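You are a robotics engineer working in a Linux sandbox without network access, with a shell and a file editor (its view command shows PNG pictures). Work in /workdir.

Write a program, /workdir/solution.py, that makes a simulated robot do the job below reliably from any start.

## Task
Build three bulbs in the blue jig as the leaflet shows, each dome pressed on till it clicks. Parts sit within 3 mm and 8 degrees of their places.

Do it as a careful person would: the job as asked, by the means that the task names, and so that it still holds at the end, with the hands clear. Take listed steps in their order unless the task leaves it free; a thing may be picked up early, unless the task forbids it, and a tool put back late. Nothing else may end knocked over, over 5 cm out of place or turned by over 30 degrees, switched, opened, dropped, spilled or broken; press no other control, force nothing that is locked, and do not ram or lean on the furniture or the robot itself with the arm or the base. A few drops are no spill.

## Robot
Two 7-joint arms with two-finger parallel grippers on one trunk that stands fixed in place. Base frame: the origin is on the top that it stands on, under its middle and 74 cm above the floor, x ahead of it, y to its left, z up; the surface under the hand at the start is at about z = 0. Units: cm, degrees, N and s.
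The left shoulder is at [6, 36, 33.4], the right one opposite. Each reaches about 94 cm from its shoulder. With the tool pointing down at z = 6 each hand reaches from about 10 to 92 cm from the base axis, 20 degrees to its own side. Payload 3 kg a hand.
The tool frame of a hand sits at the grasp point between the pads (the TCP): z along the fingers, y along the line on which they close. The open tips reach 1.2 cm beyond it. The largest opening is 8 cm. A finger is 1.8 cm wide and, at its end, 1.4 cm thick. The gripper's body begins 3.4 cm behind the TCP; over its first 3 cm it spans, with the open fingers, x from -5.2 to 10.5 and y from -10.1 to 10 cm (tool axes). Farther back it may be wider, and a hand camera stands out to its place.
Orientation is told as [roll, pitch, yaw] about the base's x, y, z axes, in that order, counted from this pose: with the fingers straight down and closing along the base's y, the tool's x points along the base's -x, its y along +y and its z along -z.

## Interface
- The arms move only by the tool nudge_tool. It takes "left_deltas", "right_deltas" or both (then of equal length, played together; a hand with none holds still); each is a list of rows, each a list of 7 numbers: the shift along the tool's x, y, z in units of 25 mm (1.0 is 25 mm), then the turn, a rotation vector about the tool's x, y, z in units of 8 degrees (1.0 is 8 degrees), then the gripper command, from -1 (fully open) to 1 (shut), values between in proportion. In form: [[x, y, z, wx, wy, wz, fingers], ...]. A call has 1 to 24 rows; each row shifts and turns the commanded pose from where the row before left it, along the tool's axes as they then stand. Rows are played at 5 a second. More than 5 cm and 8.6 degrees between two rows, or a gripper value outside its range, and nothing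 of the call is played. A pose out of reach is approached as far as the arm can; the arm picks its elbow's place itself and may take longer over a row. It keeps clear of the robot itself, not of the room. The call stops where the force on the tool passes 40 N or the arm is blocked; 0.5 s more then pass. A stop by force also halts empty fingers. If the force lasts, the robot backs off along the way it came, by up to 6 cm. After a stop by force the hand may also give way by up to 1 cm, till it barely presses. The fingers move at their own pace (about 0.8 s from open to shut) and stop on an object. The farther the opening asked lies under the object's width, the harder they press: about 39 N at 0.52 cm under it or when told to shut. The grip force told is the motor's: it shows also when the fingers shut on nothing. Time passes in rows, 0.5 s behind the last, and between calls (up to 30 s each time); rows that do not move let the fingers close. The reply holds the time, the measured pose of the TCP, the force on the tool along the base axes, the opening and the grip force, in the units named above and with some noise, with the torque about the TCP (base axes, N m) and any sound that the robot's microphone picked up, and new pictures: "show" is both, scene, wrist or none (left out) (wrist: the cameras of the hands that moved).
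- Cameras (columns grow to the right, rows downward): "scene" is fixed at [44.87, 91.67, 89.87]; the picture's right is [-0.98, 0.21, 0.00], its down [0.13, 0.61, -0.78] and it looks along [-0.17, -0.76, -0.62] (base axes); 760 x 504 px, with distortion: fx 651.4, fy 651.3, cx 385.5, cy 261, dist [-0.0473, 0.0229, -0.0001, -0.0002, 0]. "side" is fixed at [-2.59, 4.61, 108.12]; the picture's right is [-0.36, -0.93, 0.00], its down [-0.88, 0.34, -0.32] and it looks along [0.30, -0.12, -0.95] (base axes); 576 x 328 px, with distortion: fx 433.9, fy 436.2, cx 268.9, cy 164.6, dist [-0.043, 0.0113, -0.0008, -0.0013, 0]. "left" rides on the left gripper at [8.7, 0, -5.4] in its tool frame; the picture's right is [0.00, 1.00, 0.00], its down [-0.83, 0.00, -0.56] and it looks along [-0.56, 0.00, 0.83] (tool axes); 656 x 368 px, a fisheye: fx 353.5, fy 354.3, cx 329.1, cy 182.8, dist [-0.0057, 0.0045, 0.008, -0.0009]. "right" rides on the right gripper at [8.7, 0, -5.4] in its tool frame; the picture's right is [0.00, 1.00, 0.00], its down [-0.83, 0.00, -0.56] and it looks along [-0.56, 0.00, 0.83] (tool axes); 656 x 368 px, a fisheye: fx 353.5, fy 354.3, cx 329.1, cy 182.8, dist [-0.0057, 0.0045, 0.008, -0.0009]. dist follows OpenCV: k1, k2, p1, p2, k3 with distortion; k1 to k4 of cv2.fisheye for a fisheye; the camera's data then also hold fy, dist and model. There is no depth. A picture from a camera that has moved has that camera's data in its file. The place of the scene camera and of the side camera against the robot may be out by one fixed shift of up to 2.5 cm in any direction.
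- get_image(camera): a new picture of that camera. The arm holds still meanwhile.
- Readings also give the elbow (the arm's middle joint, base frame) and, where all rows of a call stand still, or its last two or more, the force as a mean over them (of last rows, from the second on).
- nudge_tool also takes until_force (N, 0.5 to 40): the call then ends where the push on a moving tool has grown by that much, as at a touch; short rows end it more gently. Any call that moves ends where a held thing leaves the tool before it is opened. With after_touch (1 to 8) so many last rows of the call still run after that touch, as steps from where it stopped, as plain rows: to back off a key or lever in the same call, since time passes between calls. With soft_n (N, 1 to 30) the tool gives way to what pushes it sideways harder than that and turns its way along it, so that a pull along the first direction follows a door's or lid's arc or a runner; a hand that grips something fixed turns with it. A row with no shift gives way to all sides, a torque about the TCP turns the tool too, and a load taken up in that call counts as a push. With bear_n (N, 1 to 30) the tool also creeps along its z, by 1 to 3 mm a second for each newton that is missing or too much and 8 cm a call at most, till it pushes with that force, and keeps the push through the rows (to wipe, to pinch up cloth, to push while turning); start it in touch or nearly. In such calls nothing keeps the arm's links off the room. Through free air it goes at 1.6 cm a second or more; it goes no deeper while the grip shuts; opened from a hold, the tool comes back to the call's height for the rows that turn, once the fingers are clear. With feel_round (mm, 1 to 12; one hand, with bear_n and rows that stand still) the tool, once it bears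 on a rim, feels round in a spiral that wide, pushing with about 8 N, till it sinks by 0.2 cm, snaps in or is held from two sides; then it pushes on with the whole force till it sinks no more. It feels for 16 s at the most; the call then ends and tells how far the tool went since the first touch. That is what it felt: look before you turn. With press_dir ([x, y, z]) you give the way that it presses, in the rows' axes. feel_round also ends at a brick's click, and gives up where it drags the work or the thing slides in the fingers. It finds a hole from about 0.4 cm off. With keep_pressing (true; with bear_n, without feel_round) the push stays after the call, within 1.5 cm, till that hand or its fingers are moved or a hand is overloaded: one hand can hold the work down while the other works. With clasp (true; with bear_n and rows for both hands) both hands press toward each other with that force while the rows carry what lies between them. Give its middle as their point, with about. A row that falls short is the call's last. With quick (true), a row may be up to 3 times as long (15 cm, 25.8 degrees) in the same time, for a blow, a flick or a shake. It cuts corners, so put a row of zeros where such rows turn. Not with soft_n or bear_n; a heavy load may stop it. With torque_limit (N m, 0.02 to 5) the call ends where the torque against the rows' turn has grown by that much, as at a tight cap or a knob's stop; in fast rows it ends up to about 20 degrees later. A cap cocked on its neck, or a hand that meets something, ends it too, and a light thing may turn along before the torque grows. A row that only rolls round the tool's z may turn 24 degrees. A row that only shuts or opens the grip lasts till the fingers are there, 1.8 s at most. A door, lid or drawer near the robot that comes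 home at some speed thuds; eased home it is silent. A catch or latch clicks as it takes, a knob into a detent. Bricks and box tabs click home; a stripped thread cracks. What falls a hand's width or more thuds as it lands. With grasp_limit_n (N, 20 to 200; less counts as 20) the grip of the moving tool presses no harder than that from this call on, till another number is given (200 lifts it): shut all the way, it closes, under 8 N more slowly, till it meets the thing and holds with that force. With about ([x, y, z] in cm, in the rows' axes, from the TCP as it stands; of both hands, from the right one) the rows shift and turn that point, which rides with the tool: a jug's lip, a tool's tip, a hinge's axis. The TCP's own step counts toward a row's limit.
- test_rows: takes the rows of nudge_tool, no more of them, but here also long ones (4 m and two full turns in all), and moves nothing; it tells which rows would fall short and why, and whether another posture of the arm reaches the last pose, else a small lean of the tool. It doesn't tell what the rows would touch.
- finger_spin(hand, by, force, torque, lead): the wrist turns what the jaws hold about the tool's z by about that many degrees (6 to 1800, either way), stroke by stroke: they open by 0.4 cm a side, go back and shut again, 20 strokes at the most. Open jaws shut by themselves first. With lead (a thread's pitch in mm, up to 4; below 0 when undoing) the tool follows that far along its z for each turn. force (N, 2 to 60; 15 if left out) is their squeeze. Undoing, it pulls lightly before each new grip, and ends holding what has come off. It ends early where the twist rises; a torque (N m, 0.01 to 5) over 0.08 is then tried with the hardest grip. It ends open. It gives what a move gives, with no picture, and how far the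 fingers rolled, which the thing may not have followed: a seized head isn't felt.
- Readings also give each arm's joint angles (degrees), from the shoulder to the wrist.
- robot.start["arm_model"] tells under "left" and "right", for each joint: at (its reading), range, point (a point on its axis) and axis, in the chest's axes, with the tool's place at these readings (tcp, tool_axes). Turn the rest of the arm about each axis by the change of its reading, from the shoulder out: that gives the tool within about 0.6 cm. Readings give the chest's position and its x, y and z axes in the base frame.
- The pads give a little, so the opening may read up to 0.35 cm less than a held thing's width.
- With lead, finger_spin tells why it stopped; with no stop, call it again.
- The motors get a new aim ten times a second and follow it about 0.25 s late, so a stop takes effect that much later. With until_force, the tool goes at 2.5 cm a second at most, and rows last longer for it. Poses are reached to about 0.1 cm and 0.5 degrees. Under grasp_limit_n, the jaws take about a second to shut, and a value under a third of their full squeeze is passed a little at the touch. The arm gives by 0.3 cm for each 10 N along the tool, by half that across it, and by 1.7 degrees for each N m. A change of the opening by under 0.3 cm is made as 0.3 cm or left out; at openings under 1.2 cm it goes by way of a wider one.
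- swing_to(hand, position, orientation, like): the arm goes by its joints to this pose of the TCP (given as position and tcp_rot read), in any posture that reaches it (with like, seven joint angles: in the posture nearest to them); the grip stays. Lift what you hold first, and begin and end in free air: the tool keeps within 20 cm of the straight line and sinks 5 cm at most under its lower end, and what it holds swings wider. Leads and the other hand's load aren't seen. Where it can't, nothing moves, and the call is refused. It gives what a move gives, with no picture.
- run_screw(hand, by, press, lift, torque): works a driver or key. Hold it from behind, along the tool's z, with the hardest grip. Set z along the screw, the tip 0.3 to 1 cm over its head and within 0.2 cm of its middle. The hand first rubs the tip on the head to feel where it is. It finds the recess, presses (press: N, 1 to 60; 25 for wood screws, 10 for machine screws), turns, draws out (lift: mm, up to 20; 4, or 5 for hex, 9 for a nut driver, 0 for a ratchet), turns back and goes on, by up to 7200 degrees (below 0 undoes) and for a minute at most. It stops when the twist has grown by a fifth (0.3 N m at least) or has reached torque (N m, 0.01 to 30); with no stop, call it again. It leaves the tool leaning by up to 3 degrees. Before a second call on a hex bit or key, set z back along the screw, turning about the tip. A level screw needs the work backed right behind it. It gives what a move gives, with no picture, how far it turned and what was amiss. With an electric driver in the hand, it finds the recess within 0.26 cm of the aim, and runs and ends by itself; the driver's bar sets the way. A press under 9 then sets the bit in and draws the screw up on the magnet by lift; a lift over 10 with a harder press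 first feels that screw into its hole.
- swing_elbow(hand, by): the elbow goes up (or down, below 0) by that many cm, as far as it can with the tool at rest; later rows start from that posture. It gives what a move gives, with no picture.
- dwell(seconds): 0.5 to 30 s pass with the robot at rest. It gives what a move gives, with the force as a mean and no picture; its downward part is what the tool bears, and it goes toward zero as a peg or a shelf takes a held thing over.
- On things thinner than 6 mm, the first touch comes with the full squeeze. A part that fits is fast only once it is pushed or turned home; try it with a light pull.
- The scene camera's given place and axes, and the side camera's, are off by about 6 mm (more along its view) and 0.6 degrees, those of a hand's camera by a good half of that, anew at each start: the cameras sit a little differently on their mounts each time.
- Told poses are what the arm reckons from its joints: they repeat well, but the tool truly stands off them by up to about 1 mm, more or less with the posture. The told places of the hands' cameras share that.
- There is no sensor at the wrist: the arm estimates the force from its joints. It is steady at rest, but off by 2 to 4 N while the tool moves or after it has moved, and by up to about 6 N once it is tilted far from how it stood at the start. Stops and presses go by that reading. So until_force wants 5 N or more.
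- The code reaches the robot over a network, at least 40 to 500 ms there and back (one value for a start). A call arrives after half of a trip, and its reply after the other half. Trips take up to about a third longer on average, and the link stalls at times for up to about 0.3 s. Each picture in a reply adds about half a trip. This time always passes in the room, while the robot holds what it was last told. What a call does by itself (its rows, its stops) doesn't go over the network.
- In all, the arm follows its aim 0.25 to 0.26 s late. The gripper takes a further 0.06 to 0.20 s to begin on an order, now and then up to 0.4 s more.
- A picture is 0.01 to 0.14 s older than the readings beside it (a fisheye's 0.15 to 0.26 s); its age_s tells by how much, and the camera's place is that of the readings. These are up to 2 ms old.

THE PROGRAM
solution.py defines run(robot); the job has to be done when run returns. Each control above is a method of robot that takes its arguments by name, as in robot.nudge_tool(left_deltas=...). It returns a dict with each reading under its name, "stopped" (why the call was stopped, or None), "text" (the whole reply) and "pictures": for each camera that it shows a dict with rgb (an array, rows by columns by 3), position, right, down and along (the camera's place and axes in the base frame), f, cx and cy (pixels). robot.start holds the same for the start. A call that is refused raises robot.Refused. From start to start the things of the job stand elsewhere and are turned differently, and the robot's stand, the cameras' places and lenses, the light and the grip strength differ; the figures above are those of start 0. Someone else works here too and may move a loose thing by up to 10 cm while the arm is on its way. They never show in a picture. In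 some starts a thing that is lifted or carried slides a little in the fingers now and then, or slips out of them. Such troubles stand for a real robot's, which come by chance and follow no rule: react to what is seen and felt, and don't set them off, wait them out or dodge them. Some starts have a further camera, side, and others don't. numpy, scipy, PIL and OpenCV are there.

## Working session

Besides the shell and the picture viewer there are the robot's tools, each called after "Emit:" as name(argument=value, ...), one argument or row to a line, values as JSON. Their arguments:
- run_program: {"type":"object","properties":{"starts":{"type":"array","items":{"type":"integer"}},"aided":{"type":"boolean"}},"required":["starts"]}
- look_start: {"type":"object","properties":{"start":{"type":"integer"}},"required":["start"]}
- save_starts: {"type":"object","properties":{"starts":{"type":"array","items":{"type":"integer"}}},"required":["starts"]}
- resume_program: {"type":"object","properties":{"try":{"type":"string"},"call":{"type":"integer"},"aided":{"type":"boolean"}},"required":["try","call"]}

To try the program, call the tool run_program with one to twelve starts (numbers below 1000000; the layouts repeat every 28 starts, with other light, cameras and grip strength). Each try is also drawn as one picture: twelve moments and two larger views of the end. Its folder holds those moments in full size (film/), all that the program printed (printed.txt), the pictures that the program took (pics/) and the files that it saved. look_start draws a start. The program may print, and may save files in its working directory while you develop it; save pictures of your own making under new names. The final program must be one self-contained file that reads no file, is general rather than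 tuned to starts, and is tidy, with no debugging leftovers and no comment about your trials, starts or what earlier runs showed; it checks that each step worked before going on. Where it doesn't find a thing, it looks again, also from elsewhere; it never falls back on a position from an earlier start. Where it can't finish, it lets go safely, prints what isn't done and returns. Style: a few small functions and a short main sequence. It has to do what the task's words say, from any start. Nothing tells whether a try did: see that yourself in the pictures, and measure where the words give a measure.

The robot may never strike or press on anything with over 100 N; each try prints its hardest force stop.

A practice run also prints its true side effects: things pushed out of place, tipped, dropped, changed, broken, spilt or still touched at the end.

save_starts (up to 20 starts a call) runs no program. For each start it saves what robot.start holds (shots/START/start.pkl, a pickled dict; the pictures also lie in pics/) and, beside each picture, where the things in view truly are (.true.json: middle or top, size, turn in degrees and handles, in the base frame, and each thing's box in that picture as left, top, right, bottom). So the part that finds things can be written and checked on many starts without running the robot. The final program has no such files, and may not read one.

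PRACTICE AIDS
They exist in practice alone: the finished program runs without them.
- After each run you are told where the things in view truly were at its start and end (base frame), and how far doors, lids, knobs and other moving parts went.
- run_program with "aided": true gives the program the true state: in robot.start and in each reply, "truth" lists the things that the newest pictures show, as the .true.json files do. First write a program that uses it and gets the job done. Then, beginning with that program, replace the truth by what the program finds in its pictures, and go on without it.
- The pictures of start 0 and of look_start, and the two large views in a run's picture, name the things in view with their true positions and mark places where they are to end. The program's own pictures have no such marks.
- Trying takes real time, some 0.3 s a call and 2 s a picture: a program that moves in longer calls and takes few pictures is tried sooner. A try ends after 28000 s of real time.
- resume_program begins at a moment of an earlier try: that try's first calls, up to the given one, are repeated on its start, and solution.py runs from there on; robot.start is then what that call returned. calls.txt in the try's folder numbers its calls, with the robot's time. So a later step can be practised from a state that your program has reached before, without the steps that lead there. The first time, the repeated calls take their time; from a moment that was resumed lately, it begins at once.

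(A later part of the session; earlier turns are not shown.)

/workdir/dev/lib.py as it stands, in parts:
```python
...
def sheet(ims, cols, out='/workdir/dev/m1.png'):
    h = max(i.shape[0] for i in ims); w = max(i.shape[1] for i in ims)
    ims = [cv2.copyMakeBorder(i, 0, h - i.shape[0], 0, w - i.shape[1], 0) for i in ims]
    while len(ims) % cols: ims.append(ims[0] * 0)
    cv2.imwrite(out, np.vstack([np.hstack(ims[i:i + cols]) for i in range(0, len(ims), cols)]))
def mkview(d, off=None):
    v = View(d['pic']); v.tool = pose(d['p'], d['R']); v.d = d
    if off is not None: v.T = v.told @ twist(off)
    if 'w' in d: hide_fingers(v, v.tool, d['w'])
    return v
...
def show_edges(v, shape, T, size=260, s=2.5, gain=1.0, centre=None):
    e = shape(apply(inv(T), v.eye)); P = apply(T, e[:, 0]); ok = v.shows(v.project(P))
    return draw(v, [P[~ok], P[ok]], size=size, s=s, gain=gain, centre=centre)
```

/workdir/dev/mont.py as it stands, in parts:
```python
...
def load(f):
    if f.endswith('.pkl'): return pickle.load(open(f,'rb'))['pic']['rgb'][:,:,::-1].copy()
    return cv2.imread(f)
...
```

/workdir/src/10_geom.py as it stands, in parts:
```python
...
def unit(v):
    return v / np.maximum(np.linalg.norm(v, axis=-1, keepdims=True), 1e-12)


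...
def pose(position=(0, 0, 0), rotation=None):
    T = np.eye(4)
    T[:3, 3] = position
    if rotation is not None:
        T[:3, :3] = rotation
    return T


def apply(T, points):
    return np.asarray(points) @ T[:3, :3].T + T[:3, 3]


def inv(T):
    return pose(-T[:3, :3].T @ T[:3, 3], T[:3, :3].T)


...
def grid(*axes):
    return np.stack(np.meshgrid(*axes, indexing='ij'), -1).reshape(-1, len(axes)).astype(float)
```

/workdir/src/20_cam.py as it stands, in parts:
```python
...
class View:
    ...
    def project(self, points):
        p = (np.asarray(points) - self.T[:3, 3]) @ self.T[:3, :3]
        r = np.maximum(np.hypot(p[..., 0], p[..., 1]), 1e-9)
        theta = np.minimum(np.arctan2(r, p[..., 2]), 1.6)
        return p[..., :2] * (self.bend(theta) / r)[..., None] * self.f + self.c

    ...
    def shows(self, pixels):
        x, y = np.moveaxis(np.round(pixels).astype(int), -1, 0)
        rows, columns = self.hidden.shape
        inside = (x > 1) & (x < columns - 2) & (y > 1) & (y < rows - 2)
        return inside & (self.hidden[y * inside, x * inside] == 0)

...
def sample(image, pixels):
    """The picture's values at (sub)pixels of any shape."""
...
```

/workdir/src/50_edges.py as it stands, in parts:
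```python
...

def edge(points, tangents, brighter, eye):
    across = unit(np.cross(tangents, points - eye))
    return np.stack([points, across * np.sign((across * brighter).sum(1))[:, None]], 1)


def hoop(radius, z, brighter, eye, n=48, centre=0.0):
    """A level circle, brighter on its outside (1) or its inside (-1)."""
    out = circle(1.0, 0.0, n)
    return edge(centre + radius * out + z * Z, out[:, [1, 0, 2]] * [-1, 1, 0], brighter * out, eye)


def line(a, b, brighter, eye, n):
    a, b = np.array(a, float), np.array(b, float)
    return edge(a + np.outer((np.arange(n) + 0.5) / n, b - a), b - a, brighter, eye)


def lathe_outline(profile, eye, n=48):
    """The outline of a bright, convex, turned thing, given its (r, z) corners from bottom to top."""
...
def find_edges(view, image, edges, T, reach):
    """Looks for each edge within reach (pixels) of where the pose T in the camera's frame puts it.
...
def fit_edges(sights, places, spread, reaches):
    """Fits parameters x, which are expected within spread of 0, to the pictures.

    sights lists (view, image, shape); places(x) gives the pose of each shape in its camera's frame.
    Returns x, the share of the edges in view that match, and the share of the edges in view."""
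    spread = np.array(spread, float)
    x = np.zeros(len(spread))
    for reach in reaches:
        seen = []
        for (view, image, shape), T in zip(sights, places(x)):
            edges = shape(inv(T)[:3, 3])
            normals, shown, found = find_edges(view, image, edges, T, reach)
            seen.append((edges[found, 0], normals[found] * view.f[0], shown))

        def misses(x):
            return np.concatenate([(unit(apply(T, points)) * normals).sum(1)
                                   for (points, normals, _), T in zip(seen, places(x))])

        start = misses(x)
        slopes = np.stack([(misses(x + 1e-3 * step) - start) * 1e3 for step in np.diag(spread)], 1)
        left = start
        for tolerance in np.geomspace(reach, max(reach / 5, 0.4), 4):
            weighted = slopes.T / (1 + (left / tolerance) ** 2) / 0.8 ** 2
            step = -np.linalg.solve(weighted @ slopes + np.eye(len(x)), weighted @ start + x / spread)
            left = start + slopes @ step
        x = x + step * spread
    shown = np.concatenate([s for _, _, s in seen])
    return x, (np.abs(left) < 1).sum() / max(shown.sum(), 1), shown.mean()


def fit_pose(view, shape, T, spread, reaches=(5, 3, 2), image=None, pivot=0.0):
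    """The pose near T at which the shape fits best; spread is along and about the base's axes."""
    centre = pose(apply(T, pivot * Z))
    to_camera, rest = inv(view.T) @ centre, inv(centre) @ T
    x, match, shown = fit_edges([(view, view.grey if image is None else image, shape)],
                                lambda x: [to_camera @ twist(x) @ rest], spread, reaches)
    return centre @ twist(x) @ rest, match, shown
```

View /workdir/dev/m1.png

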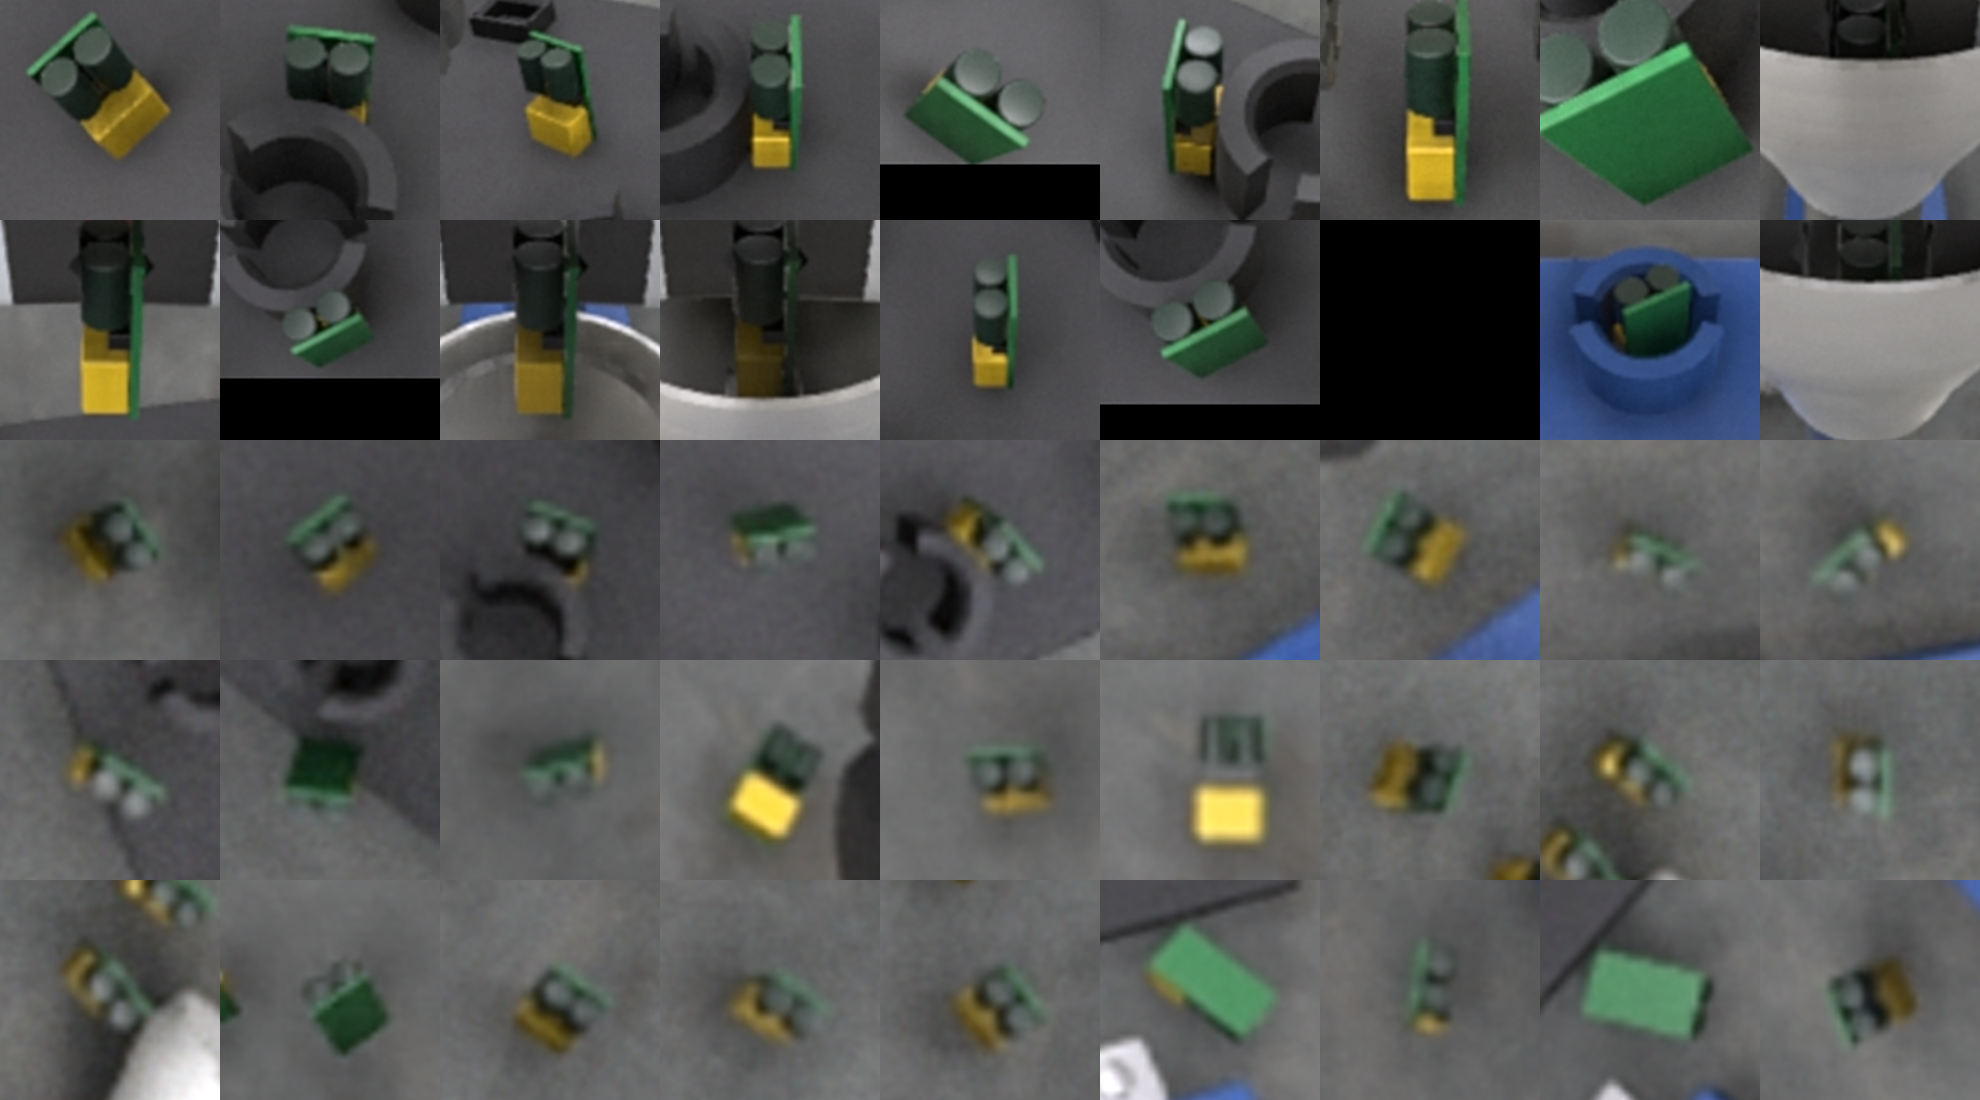

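```bash
cd /workdir && cat > /tmp/bp.py <<'EOF'
exec(open('/workdir/dev/lib.py').read())
cal=np.load('dev/cal0.npy')
def things(d):
    tr=d.get('truth') or []
    return tr['things'] if isinstance(tr,dict) else tr
ims=[]
for f in sorted(glob.glob('runs/00[3-7]_start0/*.pkl')):
    d=pickle.load(open(f,'rb'))
    left = d['p'][1]>5
    v=mkview(d,cal[17:23] if left else cal[11:17])
    for t in things(d):
        if t['name']!='bulb body': continue
        P=np.array(t['centre']); r=v.eye-P; el=np.degrees(np.arcsin(r[2]/np.linalg.norm(r)))
        if el<42 and np.linalg.norm(r)<26 and v.shows(v.project(np.array([P+[0,0,3],P-[0,0,3]]))).all():
            T=pose([*P[:2],t['foot_top_z'][0]]); T2,m,sh=fit_pose(v,body_edges,T,[.5,.5,.3,.01,.01,.01],(8,5,3,2),pivot=4)
            print(f,round(el),round(np.linalg.norm(r)),T2[:3,3]-T[:3,3],round(m,2))
            n=int(353*9/np.linalg.norm(r)); ims.append(show_edges(v,body_edges,T2,size=n,s=480/n,centre=P+[0,0,.5]))
sheet(ims[:8],4)
EOF
python3 /tmp/bp.py
```

```text
runs/003_start0/body1.pkl 32 16 [ 0.08 -0.15 -0.15] 0.54
runs/003_start0/drv1.pkl 31 19 [ 0.22  0.24 -0.06] 0.59
runs/003_start0/leaf4.pkl 41 20 [ 0.19  0.3  -0.25] 0.72
runs/004_start0/side0.pkl 25 16 [ 0.26 -0.49 -0.12] 0.48
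runs/005_start0/d_held.pkl 40 22 [ 0.03 -0.05 -0.06] 0.75
runs/005_start0/d_pre.pkl 34 20 [-0.15  0.31 -0.2 ] 0.83
```

View /workdir/dev/m1.png

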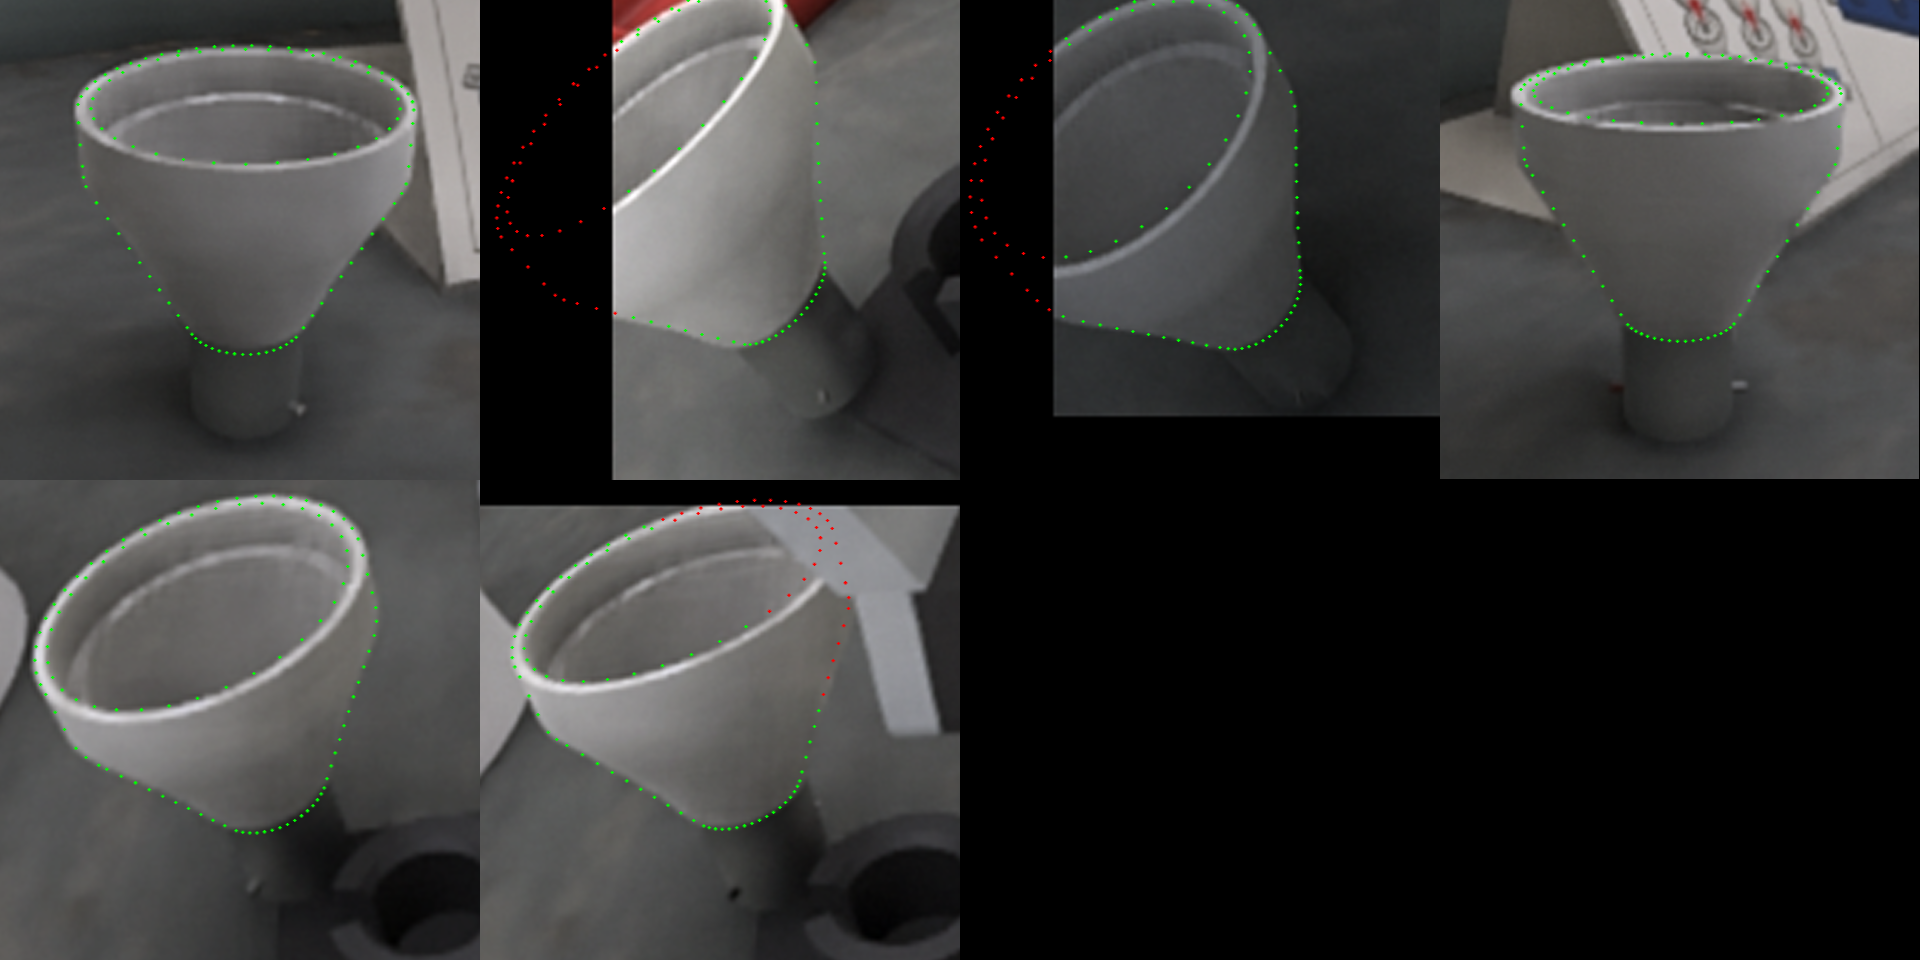

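```bash
cd /workdir && python3 - <<'EOF'
import re
p='src/50_edges.py'; s=open(p).read()
s=s.replace('''    spread = np.array(spread, float)
    x = np.zeros(len(spread))
    for reach in reaches:
        seen = []
        for (view, image, shape), T in zip(sights, places(x)):''','''    spread = np.r_[spread, GLARE]
    x = np.zeros(len(spread))
    for reach in reaches:
        seen = []
        for (view, image, shape), T in zip(sights, places(x[:-1])):''')
s=s.replace('''            return np.concatenate([(unit(apply(T, points)) * normals).sum(1)
                                   for (points, normals, _), T in zip(seen, places(x))])''','''            return x[-1] + np.concatenate([(unit(apply(T, points)) * normals).sum(1)
                                           for (points, normals, _), T in zip(seen, places(x[:-1]))])''')
s=s.replace("return x, (np.abs(left)","return x[:-1], (np.abs(left)")
s=s.replace('''def edge(points''','''GLARE = 0.4     # by about so many pixels, bright things may look larger or smaller all round


def edge(points''',1)
open(p,'w').write(s)
EOF
cat >> dev/lib.py <<'EOF'
def things(d):
    tr=d.get('truth') or []
    return tr['things'] if isinstance(tr,dict) else tr
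EOF
cat > /tmp/bp2.py <<'EOF'
exec(open('/workdir/dev/lib.py').read())
cal=np.load('dev/cal0.npy')
S=[]
for f in sorted(glob.glob('runs/00[3-7]_start0/*.pkl')):
    d=pickle.load(open(f,'rb'))
    v=mkview(d,cal[17:23] if d['p'][1]>5 else cal[11:17])
    for t in things(d):
        if t['name']!='bulb body' or t['tilt']>1: continue
        P=np.array(t['centre']); r=v.eye-P
        if np.linalg.norm(r)<26 and v.shows(v.project(np.array([P+[0,0,3],P-[0,0,1]]))).all():
            T=pose([*P[:2],t['foot_top_z'][0]]); T2,m,sh=fit_pose(v,body_edges,T,[.5,.5,.3,1,1,.01],(8,5,3,2),pivot=4)
            if sh>.6 and m>.45: S.append((v,T2,f,T))
print(len(S))
def mk(p):
    prof=np.array([(0,p[0]),(p[1],p[0]),(p[2],p[3]),(p[4],p[5]),(2.85,6.8),(0,6.8)])
    def sh(eye):
        o=lathe_outline(prof,eye); return np.concatenate([o,hoop(p[6],6.8,1,eye,36)]) if eye[2]>8.5 else o
    return sh
def score(p):
    sh=mk(p); ms=[]
    for v,T,f,_ in S:
        T2,m,_=fit_pose(v,sh,T,[.5,.5,.5,.3,.3,.01],(3,2),pivot=4)
        e=sh(apply(inv(T2),v.eye)); C=inv(v.T)@T2
        n,shown,found=find_edges(v,v.grey,e,C,2); r=(unit(apply(C,e[:,0]))*n).sum(1)*353
        r=r-np.median(r[found]); ms.append((np.exp(-(r/.7)**2)*found).sum()/shown.sum())
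    return np.mean(ms)
p=np.array([2.2,1.15,2.0,3.9,2.85,5.6,2.62]); best=score(p); print(best)
for step in (.08,.04,.02):
  for it in range(2):
    for i in (0,1,2,4,5,6):
        for sg in (1,-1):
            while True:
                q=p.copy(); q[i]+=sg*step; s=score(q)
                if s>best: best,p=s,q
                else: break
  print(step,p,best)
EOF
time python3 /tmp/bp2.py
```

```text
28
0.6627792586310876
0.08 [2.44 1.23 1.92 3.9  2.85 5.68 2.7 ] 0.7800342475547912
0.04 [2.44 1.23 1.92 3.9  2.85 5.68 2.7 ] 0.7800342475547912
0.02 [2.46 1.23 1.9  3.9  2.85 5.7  2.7 ] 0.7820639821972112
real	0m12.453s
user	0m12.095s
sys	0m0.225s
```

```bash
cd /workdir && cat > /tmp/mo.py <<'EOF'
exec(open('/workdir/dev/lib.py').read())
ims=[]
for s in (28,34,39,41,45,51):
    vs=[mkview(d) for d in pickle.load(open(f'runs/011_start{s}/shots.pkl','rb'))]
    xs=np.arange(80,-25,-.25); ys=np.arange(100,-125,-.25)
    P=grid(xs,ys,[0.3]).reshape(len(xs),len(ys),3)
    st=[]
    for v in vs:
        px=v.project(P); c=sample(v.rgb,px); c[~v.shows(px)]=np.nan; st.append(c)
    m=np.nan_to_num(np.nanmedian(st,0)); im=np.clip(m[:,:,::-1]*1.3,0,255).astype(np.uint8).copy()
    for x in range(-20,81,20): cv2.putText(im,str(x),(0,int((80-x)*4)),0,.4,(0,255,255)); cv2.line(im,(20,int((80-x)*4)),(30,int((80-x)*4)),(0,255,255))
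    for y in range(-120,101,20): cv2.putText(im,str(y),(int((100-y)*4),410),0,.4,(0,255,255)); cv2.line(im,(int((100-y)*4),412),(int((100-y)*4),420),(0,255,255))
    ims.append(im)
sheet(ims,2)
EOF
python3 /tmp/mo.py 2>/dev/null
```

```text
(no output)
```

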